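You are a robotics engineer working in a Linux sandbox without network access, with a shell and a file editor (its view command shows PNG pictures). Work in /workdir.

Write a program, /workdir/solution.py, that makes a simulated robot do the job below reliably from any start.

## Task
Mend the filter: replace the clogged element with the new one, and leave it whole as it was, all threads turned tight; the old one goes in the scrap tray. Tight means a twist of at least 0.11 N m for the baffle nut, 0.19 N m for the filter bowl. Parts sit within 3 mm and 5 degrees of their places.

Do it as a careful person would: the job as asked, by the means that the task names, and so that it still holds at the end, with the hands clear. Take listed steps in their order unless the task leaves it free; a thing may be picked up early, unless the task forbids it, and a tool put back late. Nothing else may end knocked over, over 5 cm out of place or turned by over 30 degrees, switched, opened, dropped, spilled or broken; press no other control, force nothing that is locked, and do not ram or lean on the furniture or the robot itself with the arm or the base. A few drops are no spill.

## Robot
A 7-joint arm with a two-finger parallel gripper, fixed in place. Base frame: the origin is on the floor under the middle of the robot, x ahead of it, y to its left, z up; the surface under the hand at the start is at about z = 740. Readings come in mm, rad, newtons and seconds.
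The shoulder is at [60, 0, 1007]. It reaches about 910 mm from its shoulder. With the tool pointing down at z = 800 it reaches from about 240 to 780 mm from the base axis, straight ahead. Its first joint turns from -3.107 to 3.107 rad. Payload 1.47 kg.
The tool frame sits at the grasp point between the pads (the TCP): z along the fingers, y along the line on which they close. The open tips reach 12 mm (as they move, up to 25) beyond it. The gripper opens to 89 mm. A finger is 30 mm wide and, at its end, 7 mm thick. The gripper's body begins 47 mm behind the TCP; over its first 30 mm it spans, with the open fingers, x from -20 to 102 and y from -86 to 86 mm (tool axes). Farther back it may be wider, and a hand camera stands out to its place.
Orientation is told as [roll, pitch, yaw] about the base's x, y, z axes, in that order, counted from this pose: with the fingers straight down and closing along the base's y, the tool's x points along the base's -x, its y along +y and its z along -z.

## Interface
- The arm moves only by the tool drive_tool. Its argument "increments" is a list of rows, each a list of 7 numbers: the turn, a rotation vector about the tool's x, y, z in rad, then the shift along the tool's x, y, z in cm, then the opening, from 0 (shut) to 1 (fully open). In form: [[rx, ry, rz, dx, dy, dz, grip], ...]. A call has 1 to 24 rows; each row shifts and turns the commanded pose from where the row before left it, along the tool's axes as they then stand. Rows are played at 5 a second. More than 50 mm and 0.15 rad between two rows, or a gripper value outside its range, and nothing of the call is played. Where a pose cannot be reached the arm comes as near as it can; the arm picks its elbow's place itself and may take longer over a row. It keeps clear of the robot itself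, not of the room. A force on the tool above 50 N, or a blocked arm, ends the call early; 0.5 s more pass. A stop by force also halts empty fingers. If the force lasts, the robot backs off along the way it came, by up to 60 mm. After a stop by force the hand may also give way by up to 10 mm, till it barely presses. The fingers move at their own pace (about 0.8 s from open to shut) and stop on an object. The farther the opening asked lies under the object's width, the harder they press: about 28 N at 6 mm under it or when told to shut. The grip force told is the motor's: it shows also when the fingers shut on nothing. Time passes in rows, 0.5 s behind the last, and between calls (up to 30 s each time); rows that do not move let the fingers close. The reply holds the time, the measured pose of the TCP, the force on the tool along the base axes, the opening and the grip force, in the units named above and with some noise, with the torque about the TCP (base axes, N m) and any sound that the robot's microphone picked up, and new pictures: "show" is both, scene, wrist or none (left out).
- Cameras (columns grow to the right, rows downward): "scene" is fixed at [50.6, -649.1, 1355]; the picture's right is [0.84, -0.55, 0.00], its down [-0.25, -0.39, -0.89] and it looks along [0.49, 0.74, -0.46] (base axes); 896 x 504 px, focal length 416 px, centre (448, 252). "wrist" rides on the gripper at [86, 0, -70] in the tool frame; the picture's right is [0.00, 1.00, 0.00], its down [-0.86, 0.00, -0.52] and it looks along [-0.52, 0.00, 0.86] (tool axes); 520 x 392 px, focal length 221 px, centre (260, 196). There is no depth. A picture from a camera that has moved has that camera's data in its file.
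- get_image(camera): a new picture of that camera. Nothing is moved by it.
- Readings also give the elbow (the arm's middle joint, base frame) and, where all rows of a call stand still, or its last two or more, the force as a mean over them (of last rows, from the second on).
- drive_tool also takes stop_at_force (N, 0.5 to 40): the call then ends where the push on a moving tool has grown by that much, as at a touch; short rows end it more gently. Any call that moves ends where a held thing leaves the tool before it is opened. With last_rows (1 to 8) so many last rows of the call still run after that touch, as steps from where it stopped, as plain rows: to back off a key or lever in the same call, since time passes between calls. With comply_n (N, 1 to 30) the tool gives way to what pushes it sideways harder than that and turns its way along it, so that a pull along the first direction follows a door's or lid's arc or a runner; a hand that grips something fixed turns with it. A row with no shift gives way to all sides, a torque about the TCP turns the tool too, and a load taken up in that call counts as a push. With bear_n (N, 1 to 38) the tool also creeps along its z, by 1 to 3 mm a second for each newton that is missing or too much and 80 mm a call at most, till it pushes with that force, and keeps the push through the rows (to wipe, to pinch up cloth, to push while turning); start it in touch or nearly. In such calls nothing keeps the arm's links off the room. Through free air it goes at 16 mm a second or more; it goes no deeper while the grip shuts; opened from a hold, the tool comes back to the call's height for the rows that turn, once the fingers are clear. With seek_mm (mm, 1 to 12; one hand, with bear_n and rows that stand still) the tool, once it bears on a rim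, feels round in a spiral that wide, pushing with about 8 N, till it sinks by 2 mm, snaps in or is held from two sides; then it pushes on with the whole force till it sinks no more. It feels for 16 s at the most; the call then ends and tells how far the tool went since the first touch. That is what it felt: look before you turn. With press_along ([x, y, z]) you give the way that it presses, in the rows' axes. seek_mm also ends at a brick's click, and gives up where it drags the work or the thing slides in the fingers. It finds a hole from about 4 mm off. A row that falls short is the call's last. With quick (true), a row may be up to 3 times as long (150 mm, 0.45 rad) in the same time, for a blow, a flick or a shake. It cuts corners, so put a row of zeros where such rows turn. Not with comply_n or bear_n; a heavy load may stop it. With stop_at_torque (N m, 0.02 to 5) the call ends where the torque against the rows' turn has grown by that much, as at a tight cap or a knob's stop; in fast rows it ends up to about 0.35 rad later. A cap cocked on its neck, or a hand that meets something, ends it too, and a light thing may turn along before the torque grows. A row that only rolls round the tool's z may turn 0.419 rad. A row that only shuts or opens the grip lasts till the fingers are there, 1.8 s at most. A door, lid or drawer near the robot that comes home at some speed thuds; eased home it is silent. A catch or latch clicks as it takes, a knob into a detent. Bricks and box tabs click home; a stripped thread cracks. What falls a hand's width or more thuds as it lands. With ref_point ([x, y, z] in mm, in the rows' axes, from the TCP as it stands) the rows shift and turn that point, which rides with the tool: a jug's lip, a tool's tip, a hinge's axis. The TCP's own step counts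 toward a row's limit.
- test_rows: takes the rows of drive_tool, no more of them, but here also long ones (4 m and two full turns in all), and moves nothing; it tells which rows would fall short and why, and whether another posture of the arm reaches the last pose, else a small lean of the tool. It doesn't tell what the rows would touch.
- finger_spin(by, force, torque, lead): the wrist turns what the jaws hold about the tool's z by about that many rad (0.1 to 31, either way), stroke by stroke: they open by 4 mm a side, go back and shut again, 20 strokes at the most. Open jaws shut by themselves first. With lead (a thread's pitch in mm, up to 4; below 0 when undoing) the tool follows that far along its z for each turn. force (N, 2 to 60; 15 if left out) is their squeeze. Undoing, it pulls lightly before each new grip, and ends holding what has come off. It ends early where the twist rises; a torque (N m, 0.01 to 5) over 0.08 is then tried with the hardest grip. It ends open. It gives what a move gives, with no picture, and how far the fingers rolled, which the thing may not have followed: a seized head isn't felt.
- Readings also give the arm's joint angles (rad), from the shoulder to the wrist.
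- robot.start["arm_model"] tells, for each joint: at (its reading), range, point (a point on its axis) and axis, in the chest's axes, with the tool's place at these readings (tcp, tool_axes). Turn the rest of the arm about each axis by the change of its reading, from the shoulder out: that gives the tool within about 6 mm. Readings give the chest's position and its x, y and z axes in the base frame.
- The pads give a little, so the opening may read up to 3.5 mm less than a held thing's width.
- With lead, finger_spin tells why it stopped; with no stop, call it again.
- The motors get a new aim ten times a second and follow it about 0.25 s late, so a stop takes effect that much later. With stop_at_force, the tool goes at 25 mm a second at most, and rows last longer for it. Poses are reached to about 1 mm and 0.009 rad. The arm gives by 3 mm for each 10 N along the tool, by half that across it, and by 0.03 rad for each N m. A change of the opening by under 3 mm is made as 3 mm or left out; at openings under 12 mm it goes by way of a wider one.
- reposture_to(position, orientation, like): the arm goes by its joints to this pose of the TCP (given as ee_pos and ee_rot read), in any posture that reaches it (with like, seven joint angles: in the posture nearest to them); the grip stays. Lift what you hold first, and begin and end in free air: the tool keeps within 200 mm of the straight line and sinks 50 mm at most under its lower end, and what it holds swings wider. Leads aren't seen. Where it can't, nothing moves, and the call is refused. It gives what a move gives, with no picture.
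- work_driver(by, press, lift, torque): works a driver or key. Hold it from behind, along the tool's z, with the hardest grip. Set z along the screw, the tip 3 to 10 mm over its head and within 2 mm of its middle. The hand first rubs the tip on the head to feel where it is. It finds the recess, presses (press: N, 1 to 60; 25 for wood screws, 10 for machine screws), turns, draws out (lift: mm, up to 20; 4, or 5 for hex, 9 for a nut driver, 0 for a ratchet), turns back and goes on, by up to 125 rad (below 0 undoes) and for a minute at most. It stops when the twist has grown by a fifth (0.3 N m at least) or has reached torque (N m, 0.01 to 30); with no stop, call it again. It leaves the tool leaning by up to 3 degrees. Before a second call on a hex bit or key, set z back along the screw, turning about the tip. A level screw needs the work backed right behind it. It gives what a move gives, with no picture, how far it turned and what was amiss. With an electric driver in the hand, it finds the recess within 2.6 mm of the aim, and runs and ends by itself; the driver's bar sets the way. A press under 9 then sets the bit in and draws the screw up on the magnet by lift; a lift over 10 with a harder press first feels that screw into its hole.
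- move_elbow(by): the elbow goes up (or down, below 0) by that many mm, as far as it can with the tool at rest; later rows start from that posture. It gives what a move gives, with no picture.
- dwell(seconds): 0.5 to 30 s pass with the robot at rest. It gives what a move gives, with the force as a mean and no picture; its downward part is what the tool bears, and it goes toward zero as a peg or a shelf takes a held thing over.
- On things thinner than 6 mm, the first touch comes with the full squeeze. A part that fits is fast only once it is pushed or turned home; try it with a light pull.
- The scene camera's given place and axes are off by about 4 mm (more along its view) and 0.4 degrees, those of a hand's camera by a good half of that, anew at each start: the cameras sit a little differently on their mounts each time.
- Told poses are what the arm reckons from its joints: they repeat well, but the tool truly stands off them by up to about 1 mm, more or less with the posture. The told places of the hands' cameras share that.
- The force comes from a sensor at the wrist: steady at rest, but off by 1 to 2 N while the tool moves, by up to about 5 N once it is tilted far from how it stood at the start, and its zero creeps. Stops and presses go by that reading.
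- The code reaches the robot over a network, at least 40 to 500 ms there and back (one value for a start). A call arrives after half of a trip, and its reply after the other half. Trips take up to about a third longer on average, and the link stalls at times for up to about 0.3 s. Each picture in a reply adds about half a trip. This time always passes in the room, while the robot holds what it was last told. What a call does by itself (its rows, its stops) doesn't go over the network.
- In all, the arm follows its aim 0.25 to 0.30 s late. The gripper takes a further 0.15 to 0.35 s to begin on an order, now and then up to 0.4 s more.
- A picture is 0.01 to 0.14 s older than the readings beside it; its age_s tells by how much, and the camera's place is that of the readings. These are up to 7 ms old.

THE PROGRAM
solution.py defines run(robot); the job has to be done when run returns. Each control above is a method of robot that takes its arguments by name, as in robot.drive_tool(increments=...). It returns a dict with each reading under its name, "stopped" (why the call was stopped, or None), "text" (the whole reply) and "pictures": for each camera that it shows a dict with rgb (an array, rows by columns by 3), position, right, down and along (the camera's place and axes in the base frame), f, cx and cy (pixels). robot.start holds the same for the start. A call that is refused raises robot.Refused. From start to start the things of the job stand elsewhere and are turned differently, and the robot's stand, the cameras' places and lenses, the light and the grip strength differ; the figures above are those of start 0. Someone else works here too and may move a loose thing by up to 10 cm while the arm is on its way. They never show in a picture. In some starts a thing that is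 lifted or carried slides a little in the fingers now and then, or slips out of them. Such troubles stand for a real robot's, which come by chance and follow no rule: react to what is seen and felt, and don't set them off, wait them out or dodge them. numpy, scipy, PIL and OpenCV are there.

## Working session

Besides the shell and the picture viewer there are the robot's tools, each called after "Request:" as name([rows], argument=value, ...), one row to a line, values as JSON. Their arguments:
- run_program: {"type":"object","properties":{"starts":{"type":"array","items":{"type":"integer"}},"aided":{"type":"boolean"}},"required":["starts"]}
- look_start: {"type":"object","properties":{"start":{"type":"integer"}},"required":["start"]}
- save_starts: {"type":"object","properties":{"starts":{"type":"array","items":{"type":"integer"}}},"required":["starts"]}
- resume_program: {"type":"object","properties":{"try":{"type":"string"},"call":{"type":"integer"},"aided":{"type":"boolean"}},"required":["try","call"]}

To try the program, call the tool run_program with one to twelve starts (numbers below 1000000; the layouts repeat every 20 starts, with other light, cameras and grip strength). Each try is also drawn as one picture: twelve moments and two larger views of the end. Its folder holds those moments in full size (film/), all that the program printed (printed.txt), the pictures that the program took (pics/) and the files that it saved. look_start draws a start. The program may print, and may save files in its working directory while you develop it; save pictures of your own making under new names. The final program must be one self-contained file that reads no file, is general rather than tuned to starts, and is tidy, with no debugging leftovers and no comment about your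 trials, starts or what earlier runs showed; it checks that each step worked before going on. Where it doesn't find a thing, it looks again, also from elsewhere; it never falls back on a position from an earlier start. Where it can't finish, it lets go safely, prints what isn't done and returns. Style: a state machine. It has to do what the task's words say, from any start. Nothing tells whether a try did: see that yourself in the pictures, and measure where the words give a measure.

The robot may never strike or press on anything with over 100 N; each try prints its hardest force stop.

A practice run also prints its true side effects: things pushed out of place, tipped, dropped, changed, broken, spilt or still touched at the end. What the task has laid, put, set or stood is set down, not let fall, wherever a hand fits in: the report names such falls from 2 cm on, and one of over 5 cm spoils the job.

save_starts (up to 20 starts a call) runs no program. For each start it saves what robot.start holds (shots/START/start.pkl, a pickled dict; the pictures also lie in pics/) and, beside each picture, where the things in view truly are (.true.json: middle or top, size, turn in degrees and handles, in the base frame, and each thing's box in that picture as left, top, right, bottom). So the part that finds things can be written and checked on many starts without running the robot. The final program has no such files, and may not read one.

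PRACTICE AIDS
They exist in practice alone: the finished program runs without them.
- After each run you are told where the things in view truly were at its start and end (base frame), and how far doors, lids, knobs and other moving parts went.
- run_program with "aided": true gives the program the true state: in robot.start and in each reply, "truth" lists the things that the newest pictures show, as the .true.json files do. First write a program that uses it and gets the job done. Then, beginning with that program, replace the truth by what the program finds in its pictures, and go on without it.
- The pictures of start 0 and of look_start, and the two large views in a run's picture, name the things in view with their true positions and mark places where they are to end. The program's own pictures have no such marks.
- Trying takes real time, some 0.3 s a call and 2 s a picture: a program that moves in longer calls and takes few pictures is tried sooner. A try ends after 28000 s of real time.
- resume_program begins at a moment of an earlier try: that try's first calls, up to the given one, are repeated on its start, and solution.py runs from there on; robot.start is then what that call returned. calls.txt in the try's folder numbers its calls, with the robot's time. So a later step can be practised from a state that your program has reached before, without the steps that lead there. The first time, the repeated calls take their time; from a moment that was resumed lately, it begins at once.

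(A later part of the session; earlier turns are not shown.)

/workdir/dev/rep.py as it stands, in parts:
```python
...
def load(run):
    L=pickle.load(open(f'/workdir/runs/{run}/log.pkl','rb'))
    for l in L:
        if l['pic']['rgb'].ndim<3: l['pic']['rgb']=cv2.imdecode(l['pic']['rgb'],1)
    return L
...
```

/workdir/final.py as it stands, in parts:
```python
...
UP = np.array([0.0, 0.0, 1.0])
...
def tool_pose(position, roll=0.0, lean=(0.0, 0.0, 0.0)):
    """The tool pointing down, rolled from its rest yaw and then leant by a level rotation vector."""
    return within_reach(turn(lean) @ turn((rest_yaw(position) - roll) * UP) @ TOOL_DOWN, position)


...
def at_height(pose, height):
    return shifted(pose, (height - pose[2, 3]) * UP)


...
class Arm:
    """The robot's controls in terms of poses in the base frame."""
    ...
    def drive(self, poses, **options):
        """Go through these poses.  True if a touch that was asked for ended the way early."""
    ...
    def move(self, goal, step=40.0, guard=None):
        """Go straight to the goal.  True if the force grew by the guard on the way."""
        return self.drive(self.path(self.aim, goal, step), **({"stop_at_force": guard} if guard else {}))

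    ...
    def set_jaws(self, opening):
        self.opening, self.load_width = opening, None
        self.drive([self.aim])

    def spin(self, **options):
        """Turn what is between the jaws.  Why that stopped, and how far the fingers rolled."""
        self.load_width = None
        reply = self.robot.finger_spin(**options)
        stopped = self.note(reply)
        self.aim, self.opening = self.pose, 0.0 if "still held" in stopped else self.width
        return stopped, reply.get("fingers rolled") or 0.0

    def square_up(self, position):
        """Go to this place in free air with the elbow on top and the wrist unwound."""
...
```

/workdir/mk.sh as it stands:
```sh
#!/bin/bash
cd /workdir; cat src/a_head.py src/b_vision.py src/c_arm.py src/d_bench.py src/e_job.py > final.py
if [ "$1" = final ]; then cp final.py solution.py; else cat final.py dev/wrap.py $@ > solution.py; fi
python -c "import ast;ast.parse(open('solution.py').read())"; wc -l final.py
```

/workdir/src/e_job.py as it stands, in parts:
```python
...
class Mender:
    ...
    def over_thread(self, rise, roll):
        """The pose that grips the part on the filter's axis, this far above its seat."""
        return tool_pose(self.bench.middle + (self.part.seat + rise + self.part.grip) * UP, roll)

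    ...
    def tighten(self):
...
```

Request:
run_program(starts=[300000,310001,320002,330003,340004,350005,360006,370007,380008,390009])

```text
start 300000: the program ran to its end; ended at 963 s after 221 calls; force stops 0; side effects: none; picture: runs/036_start300000/film.png
truly, at the start (base frame, mm): new element middle [407.0, 313.0, 759.0], turned 60.0 degrees; baffle nut middle [550.0, 250.0, 846.0], turned -90.0 degrees; filter bowl middle [550.0, 250.0, 838.0], turned -90.0 degrees; clogged element middle [550.0, 250.0, 819.0], turned -90.0 degrees; scrap top [545.0, 450.0, 744.0], turned -90.0 degrees; scrap tray middle [545.0, 450.0, 755.0], turned -90.0 degrees; leaflet middle [838.0, 240.0, 873.0], turned -97.0 degrees
truly, at the end (base frame, mm): new element middle [550.0, 250.0, 819.0], turned 44.0 degrees; baffle nut middle [550.0, 250.0, 846.0], turned -18.0 degrees; filter bowl middle [550.0, 250.0, 838.0], turned -174.0 degrees; clogged element middle [545.0, 451.0, 763.0], turned -117.0 degrees; scrap top [545.0, 450.0, 744.0], turned -90.0 degrees; scrap tray middle [545.0, 450.0, 755.0], turned -90.0 degrees
baffle nut: it is no longer where it was
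The filter is mended and tight, and the clogged element is in the scrap tray.

start 310001: the program ran to its end; ended at 892 s after 207 calls; force stops 0; side effects: none; picture: runs/036_start310001/film.png
truly, at the start (base frame, mm): new element middle [400.0, 171.0, 759.0], turned 117.0 degrees; baffle nut middle [550.0, 200.0, 846.0], turned -90.0 degrees; filter bowl middle [550.0, 200.0, 838.0], turned -90.0 degrees; clogged element middle [550.0, 200.0, 819.0], turned -90.0 degrees; scrap top [545.0, 400.0, 744.0], turned -90.0 degrees; gripper finger middle [550.0, -148.0, 770.0], turned -90.0 degrees
truly, at the end (base frame, mm): new element middle [550.0, 200.0, 819.0], turned 125.0 degrees; baffle nut middle [550.0, 200.0, 846.0], turned 5.0 degrees; filter bowl middle [550.0, 200.0, 838.0], turned -170.0 degrees; clogged element middle [546.0, 399.0, 763.0], turned -112.0 degrees; scrap top [545.0, 400.0, 744.0], turned -90.0 degrees; scrap tray middle [545.0, 400.0, 755.0], turned -90.0 degrees
The filter is mended and tight, and the clogged element is in the scrap tray.

start 320002: the program ran to its end; ended at 987 s after 216 calls; force stops 0; side effects: none; picture: runs/036_start320002/film.png
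truly, at the start (base frame, mm): new element middle [719.0, 26.0, 759.0], turned -151.0 degrees; baffle nut middle [650.0, -50.0, 846.0], turned -90.0 degrees; filter bowl middle [650.0, -50.0, 838.0], turned -90.0 degrees; clogged element middle [650.0, -50.0, 819.0], turned -90.0 degrees; scrap top [645.0, 150.0, 744.0], turned -90.0 degrees
truly, at the end (base frame, mm): new element middle [650.0, -50.0, 819.0], turned 82.0 degrees; baffle nut middle [650.0, -50.0, 846.0], turned 175.0 degrees; filter bowl middle [650.0, -50.0, 838.0], turned -68.0 degrees; clogged element middle [646.0, 150.0, 763.0], turned -85.0 degrees; scrap top [645.0, 150.0, 744.0], turned -90.0 degrees; scrap tray middle [645.0, 150.0, 755.0], turned -90.0 degrees; leaflet middle [887.0, 74.0, 873.0], turned -85.0 degrees
The filter is mended and tight, and the clogged element is in the scrap tray.

start 330003: the program ran to its end; ended at 972 s after 229 calls; force stops 0; side effects: none; picture: runs/036_start330003/film.png
truly, at the start (base frame, mm): new element middle [485.0, 250.0, 759.0], turned 96.0 degrees; baffle nut middle [424.0, 495.0, 846.0], turned -45.0 degrees; filter bowl middle [424.0, 495.0, 838.0], turned -45.0 degrees; clogged element middle [424.0, 495.0, 819.0], turned -45.0 degrees; scrap top [279.0, 633.0, 744.0], turned -45.0 degrees
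truly, at the end (base frame, mm): new element middle [424.0, 495.0, 819.0], turned 120.0 degrees; baffle nut middle [424.0, 495.0, 846.0], turned -162.0 degrees; filter bowl middle [424.0, 495.0, 838.0], turned 56.0 degrees; clogged element middle [280.0, 633.0, 763.0], turned -114.0 degrees; scrap top [279.0, 633.0, 744.0], turned -45.0 degrees; scrap tray middle [279.0, 633.0, 755.0], turned -45.0 degrees; leaflet middle [553.0, 630.0, 873.0], turned -38.0 degrees
baffle nut: it is no longer where it was
The filter is mended and tight, and the clogged element is in the scrap tray.

start 340004: the program ran to its end; ended at 937 s after 214 calls; force stops 0; side effects: none; picture: runs/036_start340004/film.png
truly, at the start (base frame, mm): new element middle [671.0, 61.0, 759.0], turned 142.0 degrees; baffle nut middle [600.0, 200.0, 846.0], turned -90.0 degrees; filter bowl middle [600.0, 200.0, 838.0], turned -90.0 degrees; clogged element middle [600.0, 200.0, 819.0], turned -90.0 degrees; scrap top [595.0, 400.0, 744.0], turned -90.0 degrees
truly, at the end (base frame, mm): new element middle [601.0, 200.0, 819.0], turned 156.0 degrees; baffle nut middle [600.0, 200.0, 846.0], turned -1.0 degrees; filter bowl middle [600.0, 200.0, 838.0], turned 162.0 degrees; clogged element middle [598.0, 401.0, 763.0], turned -109.0 degrees; scrap top [595.0, 400.0, 744.0], turned -90.0 degrees; scrap tray middle [595.0, 400.0, 755.0], turned -90.0 degrees
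The filter is mended and tight, and the clogged element is in the scrap tray.

start 350005: the program ran to its end; ended at 895 s after 205 calls; force stops 0; side effects: none; picture: runs/036_start350005/film.png
truly, at the start (base frame, mm): new element middle [525.0, 111.0, 759.0], turned -129.0 degrees; baffle nut middle [600.0, 250.0, 846.0], turned -90.0 degrees; filter bowl middle [600.0, 250.0, 838.0], turned -90.0 degrees; clogged element middle [600.0, 250.0, 819.0], turned -90.0 degrees; scrap top [595.0, 450.0, 744.0], turned -90.0 degrees; gripper finger middle [600.0, -98.0, 770.0], turned -90.0 degrees; arm plate middle [580.0, -220.0, 780.0], turned -87.0 degrees; knurled nut middle [675.0, -95.0, 755.0], turned -90.0 degrees; servo drive middle [675.0, -220.0, 764.0], turned -92.0 degrees
truly, at the end (base frame, mm): new element middle [600.0, 250.0, 819.0], turned -132.0 degrees; baffle nut middle [600.0, 250.0, 846.0], turned -179.0 degrees; filter bowl middle [600.0, 250.0, 838.0], turned -167.0 degrees; clogged element middle [597.0, 452.0, 763.0], turned -115.0 degrees; scrap top [595.0, 450.0, 744.0], turned -90.0 degrees; scrap tray middle [595.0, 450.0, 755.0], turned -90.0 degrees; leaflet middle [876.0, 235.0, 873.0], turned -87.0 degrees
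The filter is mended and tight, and the clogged element is in the scrap tray.

start 360006: the program ran to its end; ended at 891 s after 210 calls; force stops 0; side effects: none; picture: runs/036_start360006/film.png
truly, at the start (base frame, mm): new element middle [450.0, 220.0, 759.0], turned -110.0 degrees; baffle nut middle [550.0, 250.0, 846.0], turned -90.0 degrees; filter bowl middle [550.0, 250.0, 838.0], turned -90.0 degrees; clogged element middle [550.0, 250.0, 819.0], turned -90.0 degrees; scrap top [545.0, 450.0, 744.0], turned -90.0 degrees; scrap tray middle [545.0, 450.0, 755.0], turned -90.0 degrees
truly, at the end (base frame, mm): new element middle [550.0, 250.0, 819.0], turned -128.0 degrees; baffle nut middle [550.0, 250.0, 846.0], turned -6.0 degrees; filter bowl middle [550.0, 250.0, 838.0], turned -174.0 degrees; clogged element middle [545.0, 450.0, 763.0], turned -117.0 degrees; scrap top [545.0, 450.0, 744.0], turned -90.0 degrees; scrap tray middle [545.0, 450.0, 755.0], turned -90.0 degrees
The filter is mended and tight, and the clogged element is in the scrap tray.

start 370007: the program ran to its end; ended at 1039 s after 237 calls; force stops 0; side effects: none; picture: runs/036_start370007/film.png
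truly, at the start (base frame, mm): new element middle [494.0, 327.0, 759.0], turned 119.0 degrees; baffle nut middle [650.0, 250.0, 846.0], turned -90.0 degrees; filter bowl middle [650.0, 250.0, 838.0], turned -90.0 degrees; clogged element middle [650.0, 250.0, 819.0], turned -90.0 degrees; scrap top [645.0, 450.0, 744.0], turned -90.0 degrees
truly, at the end (base frame, mm): new element middle [650.0, 250.0, 819.0], turned 105.0 degrees; baffle nut middle [650.0, 250.0, 846.0], turned -178.0 degrees; filter bowl middle [650.0, 250.0, 838.0], turned -179.0 degrees; clogged element middle [645.0, 451.0, 763.0], turned -108.0 degrees; scrap top [645.0, 450.0, 744.0], turned -90.0 degrees; scrap tray middle [645.0, 450.0, 755.0], turned -90.0 degrees
baffle nut: it slipped out of the fingers
new element: it is no longer where it was
The filter is mended and tight, and the clogged element is in the scrap tray.

start 380008: the program ran to its end; ended at 919 s after 211 calls; force stops 0; side effects: none; picture: runs/036_start380008/film.png
truly, at the start (base frame, mm): new element middle [630.0, 166.0, 759.0], turned -177.0 degrees; baffle nut middle [550.0, 150.0, 846.0], turned -90.0 degrees; filter bowl middle [550.0, 150.0, 838.0], turned -90.0 degrees; clogged element middle [550.0, 150.0, 819.0], turned -90.0 degrees; scrap top [545.0, 350.0, 744.0], turned -90.0 degrees; gripper finger middle [550.0, -198.0, 770.0], turned -90.0 degrees
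truly, at the end (base frame, mm): new element middle [550.0, 150.0, 819.0], turned -28.0 degrees; baffle nut middle [550.0, 150.0, 846.0], turned 176.0 degrees; filter bowl middle [550.0, 150.0, 838.0], turned -169.0 degrees; clogged element middle [546.0, 350.0, 763.0], turned -107.0 degrees; scrap top [545.0, 350.0, 744.0], turned -90.0 degrees; scrap tray middle [545.0, 350.0, 755.0], turned -90.0 degrees; leaflet middle [803.0, 257.0, 873.0], turned -84.0 degrees
The filter is mended and tight, and the clogged element is in the scrap tray.

start 390009: the program ran to its end; ended at 996 s after 221 calls; force stops 0; side effects: none; picture: runs/036_start390009/film.png
truly, at the start (base frame, mm): new element middle [401.0, 299.0, 759.0], turned 43.0 degrees; baffle nut middle [550.0, 350.0, 846.0], turned -90.0 degrees; filter bowl middle [550.0, 350.0, 838.0], turned -90.0 degrees; clogged element middle [550.0, 350.0, 819.0], turned -90.0 degrees; scrap top [545.0, 550.0, 744.0], turned -90.0 degrees
truly, at the end (base frame, mm): new element middle [550.0, 350.0, 819.0], turned 37.0 degrees; baffle nut middle [550.0, 350.0, 846.0], turned 168.0 degrees; filter bowl middle [550.0, 350.0, 838.0], turned -166.0 degrees; clogged element middle [543.0, 550.0, 763.0], turned -123.0 degrees; scrap top [545.0, 550.0, 744.0], turned -90.0 degrees; scrap tray middle [545.0, 550.0, 755.0], turned -90.0 degrees
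baffle nut: it is no longer where it was
The filter is mended and tight, and the clogged element is in the scrap tray.
```

```bash
cd /workdir; cp solution.py solution_final_v2.py; ls runs/036_start300000 runs/036_start300000/film; tail -3 runs/036_start300000/calls.txt; python - <<'E'
import glob,cv2,numpy as np
ims=[]
for r in sorted(glob.glob('/workdir/runs/036_*')):
    f=cv2.imread(r+'/film.png'); a=f[620:980,0:640]; b=cv2.resize(f[600:1000,694:1225],(478,360))
    im=cv2.resize(np.hstack([a,b]),None,fx=.8,fy=.8,interpolation=cv2.INTER_AREA); cv2.putText(im,r[-6:],(4,16),0,.6,(0,255,255),2); ims.append(im)
cv2.imwrite('/workdir/pics/ends036.png',np.vstack([np.hstack(ims[i:i+2]) for i in range(0,10,2)]))
E
```

```text
runs/036_start300000:
calls.txt
film
film.png
pics
printed.txt
solution.py

runs/036_start300000/film:
00_0s.png
01_19s.png
02_43s.png
03_63s.png
04_93s.png
05_175s.png
06_232s.png
07_380s.png
08_505s.png
09_594s.png
10_807s.png
11_963s.png
219 957.8 s drive_tool
220 960.3 s drive_tool
221 962.9 s drive_tool
```

View /workdir/pics/ends036.png

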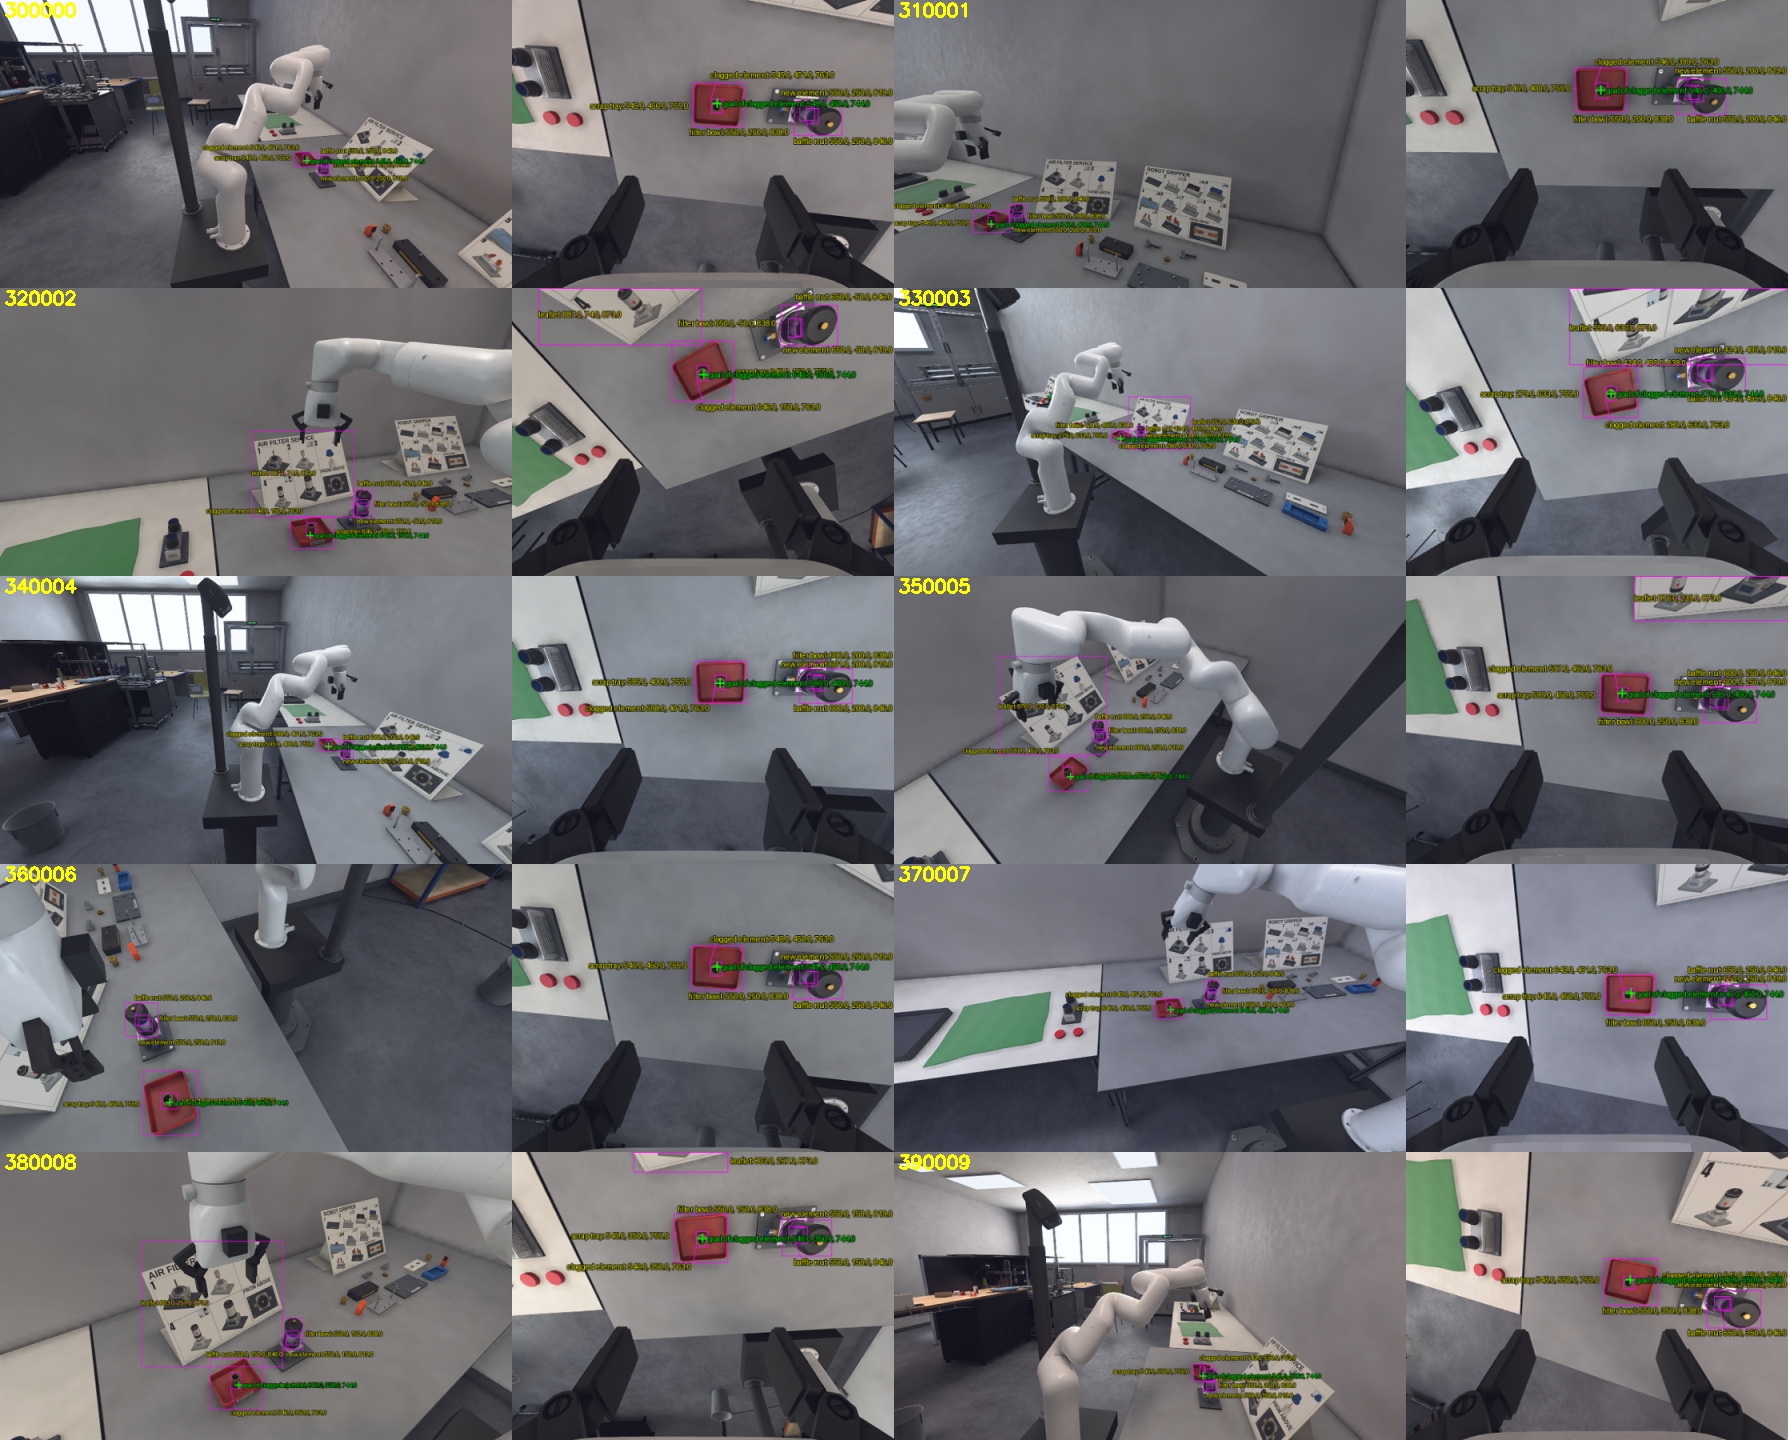

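```bash
cd /workdir; cat final.py > solution.py; cat >> solution.py <<'E'


def run(robot):
    class R:
        start = dict(robot.start, pictures={'wrist': {'position': [0, 0, 0]}})
        Refused = robot.Refused
        def __getattr__(s, n): return getattr(robot, n)
    arm = Arm(R()); mid = np.array([650., 250, 740.])
    def at(h, roll=0.): return tool_pose(mid + h * UP, roll)
    def probe(name, h, w):
        arm.opening = w + 19
        arm.move(at(300)); arm.move(at(h + 30)); arm.move(at(h), step=4, guard=5); arm.set_jaws(0.0)
        for sign, n in ((1, 5), (-1, 14)):
            arm.set_jaws(w + 14); arm.move(at(h)); arm.set_jaws(0.0)
            z = robot.dwell(seconds=1)['ft_torque'][2]; out = []
            for k in range(1, n + 1):
                arm.drive([at(h, sign * 0.02 * k)] * 2); out.append(round(arm.reply['ft_torque'][2] - z, 2))
            print(name, 'tighter' if sign > 0 else 'looser', out, 'width', arm.width)
    probe('bowl', 132, 51)
    arm.set_jaws(70); arm.move(at(132))
    for _ in range(4):
        s, r = arm.spin(by=-31, force=30, lead=-2.0)
        if 'still held' in s: break
    arm.move(at_height(arm.aim, 980), step=10)
    spot = np.array([650., 100, 824]); arm.move(tool_pose(spot + 156 * UP), step=15); arm.move(tool_pose(spot - 8 * UP), step=4, guard=5)
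    arm.set_jaws(70); arm.move(tool_pose(spot + 200 * UP))
    probe('nut', 128.5, 26)
    arm.set_jaws(45); arm.move(at(300))
E
```

```text
(no output)
```

Request:
resume_program(try="036_start370007", call=237)

```text
start 370007: the program ran to its end; ended at 1218 s after 74 calls; force stops 0; side effects: none; picture: runs/037_start370007/film.png
truly, at the start (base frame, mm): new element middle [494.0, 327.0, 759.0], turned 119.0 degrees; baffle nut middle [650.0, 250.0, 846.0], turned -90.0 degrees; filter bowl middle [650.0, 250.0, 838.0], turned -90.0 degrees; clogged element middle [650.0, 250.0, 819.0], turned -90.0 degrees; scrap top [645.0, 450.0, 744.0], turned -90.0 degrees
truly, at the end (base frame, mm): new element middle [650.0, 250.0, 819.0], turned 105.0 degrees; baffle nut middle [650.0, 250.0, 846.0], turned -162.0 degrees; filter bowl middle [649.0, 101.0, 790.0], turned -2.0 degrees; clogged element middle [645.0, 451.0, 763.0], turned -108.0 degrees; scrap top [645.0, 450.0, 744.0], turned -90.0 degrees; scrap tray middle [645.0, 450.0, 755.0], turned -90.0 degrees; leaflet middle [969.0, 196.0, 873.0], turned -84.0 degrees; gripper finger middle [650.0, -98.0, 770.0], turned -90.0 degrees
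bowl tighter [0.35, 0.31, 0.34, 0.34, 0.44] width 50.0
bowl looser [-0.38, -0.37, -0.36, -0.3, -0.33, -0.38, -0.35, -0.39, -0.37, -0.36, -0.33, -0.32, -0.31, -0.3] width 49.7
nut tighter [0.09, 0.13, 0.13, 0.19, 0.26] width 25.1
nut looser [-0.19, -0.2, -0.11, -0.1, -0.13, -0.08, -0.12, -0.09, -0.08, 0.03, -0.04, -0.06, -0.06, -0.03] width 25.7
```

```bash
cd /workdir; ./mk.sh final; cmp solution.py runs/036_start370007/solution.py && echo same
```

```text
1328 final.py
same
```

```bash
cd /workdir; cat final.py > solution.py; cat > dev/twist.py <<'E'


def run(robot):
    class R:
        start = dict(robot.start, pictures={'wrist': {'position': [0, 0, 0]}})
        Refused = robot.Refused
        def __getattr__(s, n): return getattr(robot, n)
    arm = Arm(R()); mid = np.array(MID)
    def at(h, roll=0.): return tool_pose(mid + h * UP, roll)
    def tq(): return np.mean([robot.dwell(seconds=0.5)['ft_torque'][2] for _ in range(5)])
    def yaw():
        arm.drive([arm.aim] * 2, show='wrist')
        return [t['yaw'] for t in arm.reply.get('truth', []) if t['name'] == 'baffle nut']
    arm.opening = 70
    arm.move(at(300)); arm.move(at(162)); arm.move(at(132), step=4, guard=5)
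    for _ in range(4):
        s, r = arm.spin(by=-31, force=30, lead=-2.0)
        if 'still held' in s: break
    arm.move(at_height(arm.aim, 980), step=10)
    spot = mid + [0, -150, 84]; arm.move(tool_pose(spot + 156 * UP), step=15); arm.move(tool_pose(spot - 8 * UP), step=4, guard=5)
    arm.set_jaws(70); arm.move(tool_pose(spot + 200 * UP))
    arm.opening = 45
    arm.move(at(300)); arm.move(at(160)); arm.move(at(128.5), step=4, guard=5)
    z = tq(); print('open', yaw()); arm.set_jaws(0.0); print('gripped', round(tq() - z, 3), yaw(), arm.width)
    for k in list(range(1, 7)) + [8, 10, 14, 18, 22, 26, 30]:
        arm.drive([at(128.5, SIGN * 0.012 * k)] * 2); print('%.3f' % (SIGN * .012 * k), round(tq() - z, 3), yaw(), end=' | ')
    arm.set_jaws(45); arm.move(at(300))
E
cat dev/twist.py >> solution.py; echo "MID=[650.,250,740.]; SIGN=-1" >> solution.py
```

```text
(no output)
```

Request:
resume_program(try="036_start370007", call=237, aided=true)

```text
start 370007: the program ran to its end; ended at 1312 s after 121 calls; force stops 0; side effects: none; picture: runs/038_start370007/film.png
truly, at the start (base frame, mm): new element middle [494.0, 327.0, 759.0], turned 119.0 degrees; baffle nut middle [650.0, 250.0, 846.0], turned -90.0 degrees; filter bowl middle [650.0, 250.0, 838.0], turned -90.0 degrees; clogged element middle [650.0, 250.0, 819.0], turned -90.0 degrees; scrap top [645.0, 450.0, 744.0], turned -90.0 degrees
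truly, at the end (base frame, mm): new element middle [650.0, 250.0, 819.0], turned 105.0 degrees; baffle nut middle [650.0, 250.0, 846.0], turned -154.0 degrees; filter bowl middle [650.0, 101.0, 790.0], turned 169.0 degrees; clogged element middle [645.0, 451.0, 763.0], turned -108.0 degrees; scrap top [645.0, 450.0, 744.0], turned -90.0 degrees; scrap tray middle [645.0, 450.0, 755.0], turned -90.0 degrees; leaflet middle [969.0, 196.0, 873.0], turned -84.0 degrees; gripper finger middle [650.0, -98.0, 770.0], turned -90.0 degrees
open [-178.0]
gripped -0.044 [-177.0] 25.7
-0.012 -0.066 [-177.0] | -0.024 -0.07 [-175.0] | -0.036 -0.06 [-174.0] | -0.048 -0.054 [-173.0] | -0.060 -0.024 [-172.0] | -0.072 -0.044 [-171.0] | -0.096 -0.03 [-170.0] | -0.120 -0.042 [-168.0] | -0.168 -0.024 [-165.0] | -0.216 -0.014 [-162.0] | -0.264 -0.018 [-159.0] | -0.312 0.002 [-156.0] | -0.360 0.01 [-154.0] |
```

```bash
cd /workdir; sed -i 's/SIGN=-1/SIGN=1/; s/ + \[8, 10, 14, 18, 22, 26, 30\]/ + [8, 10, 12, 14]/' solution.py
```

```text
(no output)
```

Request:
resume_program(try="036_start370007", call=237, aided=true)

```text
start 370007: the program ran to its end; ended at 1282 s after 100 calls; force stops 0; side effects: none; picture: runs/039_start370007/film.png
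truly, at the start (base frame, mm): new element middle [494.0, 327.0, 759.0], turned 119.0 degrees; baffle nut middle [650.0, 250.0, 846.0], turned -90.0 degrees; filter bowl middle [650.0, 250.0, 838.0], turned -90.0 degrees; clogged element middle [650.0, 250.0, 819.0], turned -90.0 degrees; scrap top [645.0, 450.0, 744.0], turned -90.0 degrees
truly, at the end (base frame, mm): new element middle [650.0, 250.0, 819.0], turned 105.0 degrees; baffle nut middle [650.0, 250.0, 846.0], turned -179.0 degrees; filter bowl middle [650.0, 101.0, 790.0], turned 169.0 degrees; clogged element middle [645.0, 451.0, 763.0], turned -108.0 degrees; scrap top [645.0, 450.0, 744.0], turned -90.0 degrees; scrap tray middle [645.0, 450.0, 755.0], turned -90.0 degrees; leaflet middle [969.0, 196.0, 873.0], turned -84.0 degrees; gripper finger middle [650.0, -98.0, 770.0], turned -90.0 degrees
open [-178.0]
gripped -0.054 [-177.0] 25.7
0.012 -0.054 [-177.0] | 0.024 -0.05 [-176.0] | 0.036 0.006 [-176.0] | 0.048 0.026 [-176.0] | 0.060 0.014 [-176.0] | 0.072 0.072 [-176.0] | 0.096 0.1 [-177.0] | 0.120 0.07 [-177.0] | 0.144 0.082 [-178.0] | 0.168 0.058 [-179.0] |
```

```bash
cd /workdir; ./mk.sh final; cmp solution.py runs/036_start370007/solution.py && echo same
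```

```text
1328 final.py
same
```

```bash
cd /workdir; cat final.py > solution.py; cat > dev/twist.py <<'E'


def run(robot):
    class R:
        start = dict(robot.start, pictures={'wrist': {'position': [0, 0, 0]}})
        Refused = robot.Refused
        def __getattr__(s, n): return getattr(robot, n)
    arm = Arm(R()); mid = np.array(MID)
    def at(h, roll=0.): return tool_pose(mid + h * UP, roll)
    def tq(n=5): return np.mean([robot.dwell(seconds=0.5)['ft_torque'][2] for _ in range(n)])
    def yaw():
        arm.drive([arm.aim] * 2, show='wrist')
        return [t['yaw'] for t in arm.reply.get('truth', []) if t['name'] == 'baffle nut']
    arm.opening = 70
    arm.square_up(at(340)[:3, 3]); arm.move(at(300)); arm.move(at(162)); arm.move(at(132), step=4, guard=5)
    for _ in range(4):
        s, r = arm.spin(by=-31, force=30, lead=-2.0)
        if 'still held' in s: break
    arm.move(at_height(arm.aim, 980), step=10)
    spot = mid + [0, -150, 84]; arm.move(tool_pose(spot + 156 * UP), step=15); arm.move(tool_pose(spot - 8 * UP), step=4, guard=5)
    arm.set_jaws(70); arm.move(tool_pose(spot + 200 * UP))
    arm.opening = 45
    arm.move(at(300)); arm.move(at(160)); arm.move(at(128.5), step=4, guard=5)
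    z = tq(); print('open', yaw(), np.round([robot.dwell(seconds=0.5)['ft_torque'][2] for _ in range(8)], 3)); arm.set_jaws(0.0); print('gripped', round(tq() - z, 3), yaw(), arm.width)
    for k in list(range(1, 7)) + [8, 10, 14, 18, 22, 26, 30, 36, 42, 50]:
        arm.drive([at(128.5, SIGN * 0.012 * k)]); t0 = arm.reply['ft_torque'][2] - z
        print('%.3f' % (SIGN * .012 * k), round(t0, 2), round(tq() - z, 3), yaw(), end=' | ')
    arm.set_jaws(45); arm.move(at(300))
E
cat dev/twist.py >> solution.py; echo "MID=[650.,250,740.]; SIGN=-1" >> solution.py; grep -n "twist" -r dev/*.py | grep -v "^dev/twist\|^dev/sm\|^dev/e1" | head; ls; ls runs | head -30 | tr '\n' ' '
```

```text
dev
final.py
mk.sh
pics
runs
shots
solution.py
solution_final_v2.py
src
src_v1
src_v2
start0
002_start1 003_start0 004_start0 005_start0 006_start0 007_start0 008_start0 009_start0 009_start1 009_start2 009_start3 009_start4 009_start5 009_start6 009_start7 009_start8 009_start9 010_start0 011_start10 011_start11 011_start12 011_start13 011_start14 011_start15 011_start16 011_start17 011_start18 011_start19 011_start23 011_start28 
```

Request:
run_program(starts=[370007], aided=true)

```text
start 370007: the program ran to its end; ended at 313 s after 151 calls; force stops 0; side effects: none; picture: runs/040_start370007/film.png
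truly, at the start (base frame, mm): new element middle [494.0, 327.0, 759.0], turned 119.0 degrees; baffle nut middle [650.0, 250.0, 846.0], turned -90.0 degrees; filter bowl middle [650.0, 250.0, 838.0], turned -90.0 degrees; clogged element middle [650.0, 250.0, 819.0], turned -90.0 degrees; scrap top [645.0, 450.0, 744.0], turned -90.0 degrees
truly, at the end (base frame, mm): new element middle [494.0, 327.0, 759.0], turned 119.0 degrees; baffle nut middle [650.0, 250.0, 847.0], turned -55.0 degrees; filter bowl middle [650.0, 100.0, 790.0], turned -106.0 degrees; clogged element middle [650.0, 250.0, 819.0], turned -90.0 degrees; scrap top [645.0, 450.0, 744.0], turned -90.0 degrees; scrap tray middle [645.0, 450.0, 755.0], turned -90.0 degrees; leaflet middle [969.0, 196.0, 873.0], turned -84.0 degrees; gripper finger middle [650.0, -98.0, 770.0], turned -90.0 degrees
open [-90.0] [ 0.    0.   -0.01  0.   -0.01  0.    0.    0.  ]
gripped -0.008 [-90.0] 25.7
-0.012 -0.13 -0.042 [-89.0] | -0.024 -0.14 -0.042 [-88.0] | -0.036 -0.1 -0.042 [-88.0] | -0.048 -0.12 -0.04 [-87.0] | -0.060 -0.13 -0.04 [-86.0] | -0.072 -0.12 -0.04 [-86.0] | -0.096 -0.1 -0.024 [-84.0] | -0.120 -0.09 -0.028 [-83.0] | -0.168 -0.07 -0.028 [-80.0] | -0.216 -0.05 -0.024 [-77.0] | -0.264 -0.04 -0.02 [-74.0] | -0.312 -0.04 -0.018 [-72.0] | -0.360 -0.03 -0.012 [-69.0] | -0.432 -0.02 -0.02 [-65.0] | -0.504 -0.01 -0.018 [-60.0] | -0.600 -0.01 -0.008 [-55.0] |
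```

```bash
cd /workdir; ./mk.sh final
```

```text
1328 final.py
```

```bash
cd /workdir; cat final.py dev/twist.py > solution.py; echo "MID=[650.,250,740.]; SIGN=-1" >> solution.py
```

```text
(no output)
```

Request:
resume_program(try="036_start370007", call=237, aided=true)

```text
start 370007: the program ran to its end; ended at 1418 s after 152 calls; force stops 0; side effects: none; picture: runs/041_start370007/film.png
truly, at the start (base frame, mm): new element middle [494.0, 327.0, 759.0], turned 119.0 degrees; baffle nut middle [650.0, 250.0, 846.0], turned -90.0 degrees; filter bowl middle [650.0, 250.0, 838.0], turned -90.0 degrees; clogged element middle [650.0, 250.0, 819.0], turned -90.0 degrees; scrap top [645.0, 450.0, 744.0], turned -90.0 degrees
truly, at the end (base frame, mm): new element middle [650.0, 250.0, 819.0], turned 105.0 degrees; baffle nut middle [650.0, 250.0, 847.0], turned -140.0 degrees; filter bowl middle [649.0, 100.0, 790.0], turned -47.0 degrees; clogged element middle [645.0, 451.0, 763.0], turned -108.0 degrees; scrap top [645.0, 450.0, 744.0], turned -90.0 degrees; scrap tray middle [645.0, 450.0, 755.0], turned -90.0 degrees; leaflet middle [969.0, 196.0, 873.0], turned -84.0 degrees; gripper finger middle [650.0, -98.0, 770.0], turned -90.0 degrees
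open [-178.0] [ 0.    0.   -0.01  0.    0.   -0.01 -0.01 -0.01]
gripped -0.01 [-177.0] 25.7
-0.012 -0.17 -0.084 [-177.0] | -0.024 -0.14 -0.07 [-176.0] | -0.036 -0.19 -0.056 [-175.0] | -0.048 -0.12 -0.058 [-174.0] | -0.060 -0.18 -0.054 [-174.0] | -0.072 -0.15 -0.05 [-173.0] | -0.096 -0.16 -0.046 [-172.0] | -0.120 -0.16 -0.044 [-170.0] | -0.168 -0.14 -0.032 [-168.0] | -0.216 -0.11 -0.016 [-165.0] | -0.264 -0.07 -0.044 [-162.0] | -0.312 -0.05 -0.024 [-158.0] | -0.360 -0.02 -0.012 [-155.0] | -0.432 -0.02 -0.006 [-150.0] | -0.504 0.0 0.002 [-146.0] | -0.600 -0.02 -0.008 [-140.0] |
```

```bash
cd /workdir; ./mk.sh final; grep -n "saved" -A1 runs/035_start26006/trace.txt | grep -B1 "STATE tighten"; python - <<'E'
import pickle
s=pickle.load(open('/workdir/shots/0/start.pkl','rb')); print(s['text'][:900]); print([k for k in s])
E
```

```text
1328 final.py
231:  saved 145
232-STATE tighten:baffle nut fitted t=618 cpu 36
--
291:  saved 184
292-STATE tighten:filter bowl fitted t=854 cpu 46
clock: 0.0
ee_pos: [483.8, -120.0, 1102.5]
ee_rot: [0.0, 0.0, 0.0]
force: [0.0, 0.0, 0.0]
ft_torque: [0.0, 0.0, 0.0]
width: 88.7
grip_force: 0.2
joint angles: [-1.089, -0.171, 0.733, 1.785, 0.113, 1.484, 2.768]
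elbow: [86.2, 26.1, 1301.9]
chest position: [0.1, 0.1, 1007.0]
chest axes: [[1.0, 0.0, 0.0], [0.0, 1.0, 0.0], [0.0, 0.0, 1.0]]
['stopped', 'text', 'clock', 'ee_pos', 'ee_rot', 'force', 'ft_torque', 'width', 'grip_force', 'joint angles', 'elbow', 'chest position', 'chest axes', 'pictures', 'arm_model']
```

```bash
cd /workdir; cat > dev/inj_twist.py <<'E'
def inject(spy,m):
    arm=m.arm; tighten=m.tighten; rng=np.random.default_rng(1)
    def measure():
        part=m.part
        arm.set_jaws(part.width+14); arm.move(m.over_thread(30,0.)); arm.move(m.over_thread(0,0.),step=5)
        z=np.mean([spy.dwell(seconds=.5)['ft_torque'][2] for _ in range(3)]); arm.set_jaws(0.); T=[]
        for k in range(1,9):
            arm.drive([m.over_thread(0,-.012*k)]); T.append(z-arm.reply['ft_torque'][2])
        arm.move(m.over_thread(0.2,-rng.uniform(.8,2.4))); arm.set_jaws(part.width+14)
        return '%.2f'%np.mean(T[2:])
    def h():
        part=m.part; r=tighten(); out=[]; th=part.thread
        for k in range(3):
            out.append(measure()+('' if part.placed else '?')); part.thread=.7*part.pitch+.3; r=tighten()
        part.thread=th; builtins.print(part.name,'loosens at',*out)
        return r
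    m.tighten=h
    m.run()
E
./mk.sh dev/inj_twist.py
```

```text
1328 final.py
```

Request:
run_program(starts=[400010,410011,420012,430013,440003,450015], aided=true)

```text
start 400010: the program ran to its end; ended at 1204 s after 379 calls; force stops 0; side effects: none; picture: runs/042_start400010/film.png
truly, at the start (base frame, mm): new element middle [608.0, 300.0, 759.0], turned -78.0 degrees; baffle nut middle [550.0, 200.0, 846.0], turned -90.0 degrees; filter bowl middle [550.0, 200.0, 838.0], turned -90.0 degrees; clogged element middle [550.0, 200.0, 819.0], turned -90.0 degrees; scrap top [447.0, 158.0, 744.0], turned -77.0 degrees; gripper finger middle [550.0, -148.0, 770.0], turned -90.0 degrees; arm plate middle [530.0, -270.0, 780.0], turned -87.0 degrees; knurled nut middle [625.0, -145.0, 755.0], turned -90.0 degrees; servo drive middle [625.0, -270.0, 764.0], turned -92.0 degrees; scrap tray middle [447.0, 158.0, 755.0], turned -77.0 degrees
truly, at the end (base frame, mm): new element middle [550.0, 200.0, 819.0], turned -103.0 degrees; baffle nut middle [550.0, 200.0, 846.0], turned -9.0 degrees; filter bowl middle [550.0, 200.0, 838.0], turned -170.0 degrees; clogged element middle [445.0, 162.0, 763.0], turned -99.0 degrees; scrap top [447.0, 158.0, 744.0], turned -77.0 degrees; scrap tray middle [447.0, 158.0, 755.0], turned -77.0 degrees
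new element: it is no longer where it was
baffle nut loosens at 0.16 0.14 0.14
filter bowl loosens at 0.28 0.33 0.30
The filter is mended and tight, and the clogged element is in the scrap tray.

start 410011: the program ran to its end; ended at 1267 s after 376 calls; force stops 0; side effects: none; picture: runs/042_start410011/film.png
truly, at the start (base frame, mm): new element middle [584.0, 129.0, 759.0], turned 125.0 degrees; baffle nut middle [550.0, 300.0, 846.0], turned -90.0 degrees; filter bowl middle [550.0, 300.0, 838.0], turned -90.0 degrees; clogged element middle [550.0, 300.0, 819.0], turned -90.0 degrees; scrap top [545.0, 500.0, 744.0], turned -90.0 degrees
truly, at the end (base frame, mm): new element middle [550.0, 300.0, 819.0], turned -69.0 degrees; baffle nut middle [550.0, 300.0, 846.0], turned -10.0 degrees; filter bowl middle [550.0, 300.0, 838.0], turned -175.0 degrees; clogged element middle [544.0, 501.0, 763.0], turned -136.0 degrees; scrap top [545.0, 500.0, 744.0], turned -90.0 degrees; scrap tray middle [545.0, 500.0, 755.0], turned -90.0 degrees; leaflet middle [746.0, 240.0, 873.0], turned -94.0 degrees
baffle nut loosens at 0.18 0.18 0.19
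filter bowl loosens at 0.32 0.30 0.29
The filter is mended and tight, and the clogged element is in the scrap tray.

start 420012: the program ran to its end; ended at 1199 s after 366 calls; force stops 0; side effects: none; picture: runs/042_start420012/film.png
truly, at the start (base frame, mm): new element middle [626.0, 86.0, 759.0], turned 58.0 degrees; baffle nut middle [550.0, 150.0, 846.0], turned -90.0 degrees; filter bowl middle [550.0, 150.0, 838.0], turned -90.0 degrees; clogged element middle [550.0, 150.0, 819.0], turned -90.0 degrees; scrap top [545.0, 350.0, 744.0], turned -90.0 degrees; gripper finger middle [550.0, -198.0, 770.0], turned -90.0 degrees; knurled nut middle [625.0, -195.0, 755.0], turned -90.0 degrees
truly, at the end (base frame, mm): new element middle [550.0, 150.0, 819.0], turned 111.0 degrees; baffle nut middle [550.0, 150.0, 846.0], turned -18.0 degrees; filter bowl middle [550.0, 150.0, 838.0], turned -33.0 degrees; clogged element middle [544.0, 350.0, 763.0], turned -107.0 degrees; scrap top [545.0, 350.0, 744.0], turned -90.0 degrees; scrap tray middle [545.0, 350.0, 755.0], turned -90.0 degrees; leaflet middle [796.0, 286.0, 873.0], turned -90.0 degrees
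baffle nut loosens at 0.14 0.13 0.15
filter bowl loosens at 0.29 0.32 0.30
The filter is mended and tight, and the clogged element is in the scrap tray.

start 430013: the program ran to its end; ended at 1189 s after 373 calls; force stops 0; side effects: none; picture: runs/042_start430013/film.png
truly, at the start (base frame, mm): new element middle [503.0, 67.0, 759.0], turned -158.0 degrees; baffle nut middle [600.0, 250.0, 846.0], turned -90.0 degrees; filter bowl middle [600.0, 250.0, 838.0], turned -90.0 degrees; clogged element middle [600.0, 250.0, 819.0], turned -90.0 degrees; scrap top [595.0, 450.0, 744.0], turned -90.0 degrees; scrap tray middle [595.0, 450.0, 755.0], turned -90.0 degrees
truly, at the end (base frame, mm): new element middle [600.0, 251.0, 819.0], turned -112.0 degrees; baffle nut middle [600.0, 250.0, 846.0], turned 177.0 degrees; filter bowl middle [600.0, 250.0, 838.0], turned 11.0 degrees; clogged element middle [594.0, 452.0, 763.0], turned -114.0 degrees; scrap top [595.0, 450.0, 744.0], turned -90.0 degrees; scrap tray middle [595.0, 450.0, 755.0], turned -90.0 degrees
baffle nut loosens at 0.17 0.15 0.12
filter bowl loosens at 0.29 0.30 0.28
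The filter is mended and tight, and the clogged element is in the scrap tray.

start 440003: the program ran to its end; ended at 1241 s after 378 calls; force stops 0; side effects: none; picture: runs/042_start440003/film.png
truly, at the start (base frame, mm): new element middle [485.0, 250.0, 759.0], turned 96.0 degrees; baffle nut middle [424.0, 495.0, 846.0], turned -45.0 degrees; filter bowl middle [424.0, 495.0, 838.0], turned -45.0 degrees; clogged element middle [424.0, 495.0, 819.0], turned -45.0 degrees; scrap top [279.0, 633.0, 744.0], turned -45.0 degrees
truly, at the end (base frame, mm): new element middle [425.0, 495.0, 819.0], turned 120.0 degrees; baffle nut middle [424.0, 495.0, 846.0], turned -141.0 degrees; filter bowl middle [424.0, 495.0, 838.0], turned -122.0 degrees; clogged element middle [280.0, 633.0, 763.0], turned -114.0 degrees; scrap top [279.0, 633.0, 744.0], turned -45.0 degrees; scrap tray middle [279.0, 633.0, 755.0], turned -45.0 degrees; leaflet middle [553.0, 630.0, 873.0], turned -38.0 degrees
baffle nut loosens at 0.14 0.16 0.15
filter bowl loosens at 0.30 0.30 0.33
The filter is mended and tight, and the clogged element is in the scrap tray.

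start 450015: the program ran to its end; ended at 1172 s after 365 calls; force stops 0; side effects: none; picture: runs/042_start450015/film.png
truly, at the start (base frame, mm): new element middle [449.0, -15.0, 759.0], turned -55.0 degrees; baffle nut middle [550.0, 200.0, 846.0], turned -90.0 degrees; filter bowl middle [550.0, 200.0, 838.0], turned -90.0 degrees; clogged element middle [550.0, 200.0, 819.0], turned -90.0 degrees; scrap top [545.0, 400.0, 744.0], turned -90.0 degrees
truly, at the end (base frame, mm): new element middle [551.0, 200.0, 819.0], turned -30.0 degrees; baffle nut middle [550.0, 200.0, 846.0], turned -12.0 degrees; filter bowl middle [550.0, 200.0, 838.0], turned -170.0 degrees; clogged element middle [547.0, 400.0, 763.0], turned -111.0 degrees; scrap top [545.0, 400.0, 744.0], turned -90.0 degrees; scrap tray middle [545.0, 400.0, 755.0], turned -90.0 degrees
baffle nut loosens at 0.14 0.16 0.13
filter bowl loosens at 0.31 0.31 0.30
The filter is mended and tight, and the clogged element is in the scrap tray.
```

```bash
cd /workdir; ./mk.sh final
```

```text
1328 final.py
```

```bash
cd /workdir; cmp solution.py runs/036_start370007/solution.py && echo "solution.py is the tested final file"
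```

```text
solution.py is the tested final file
```

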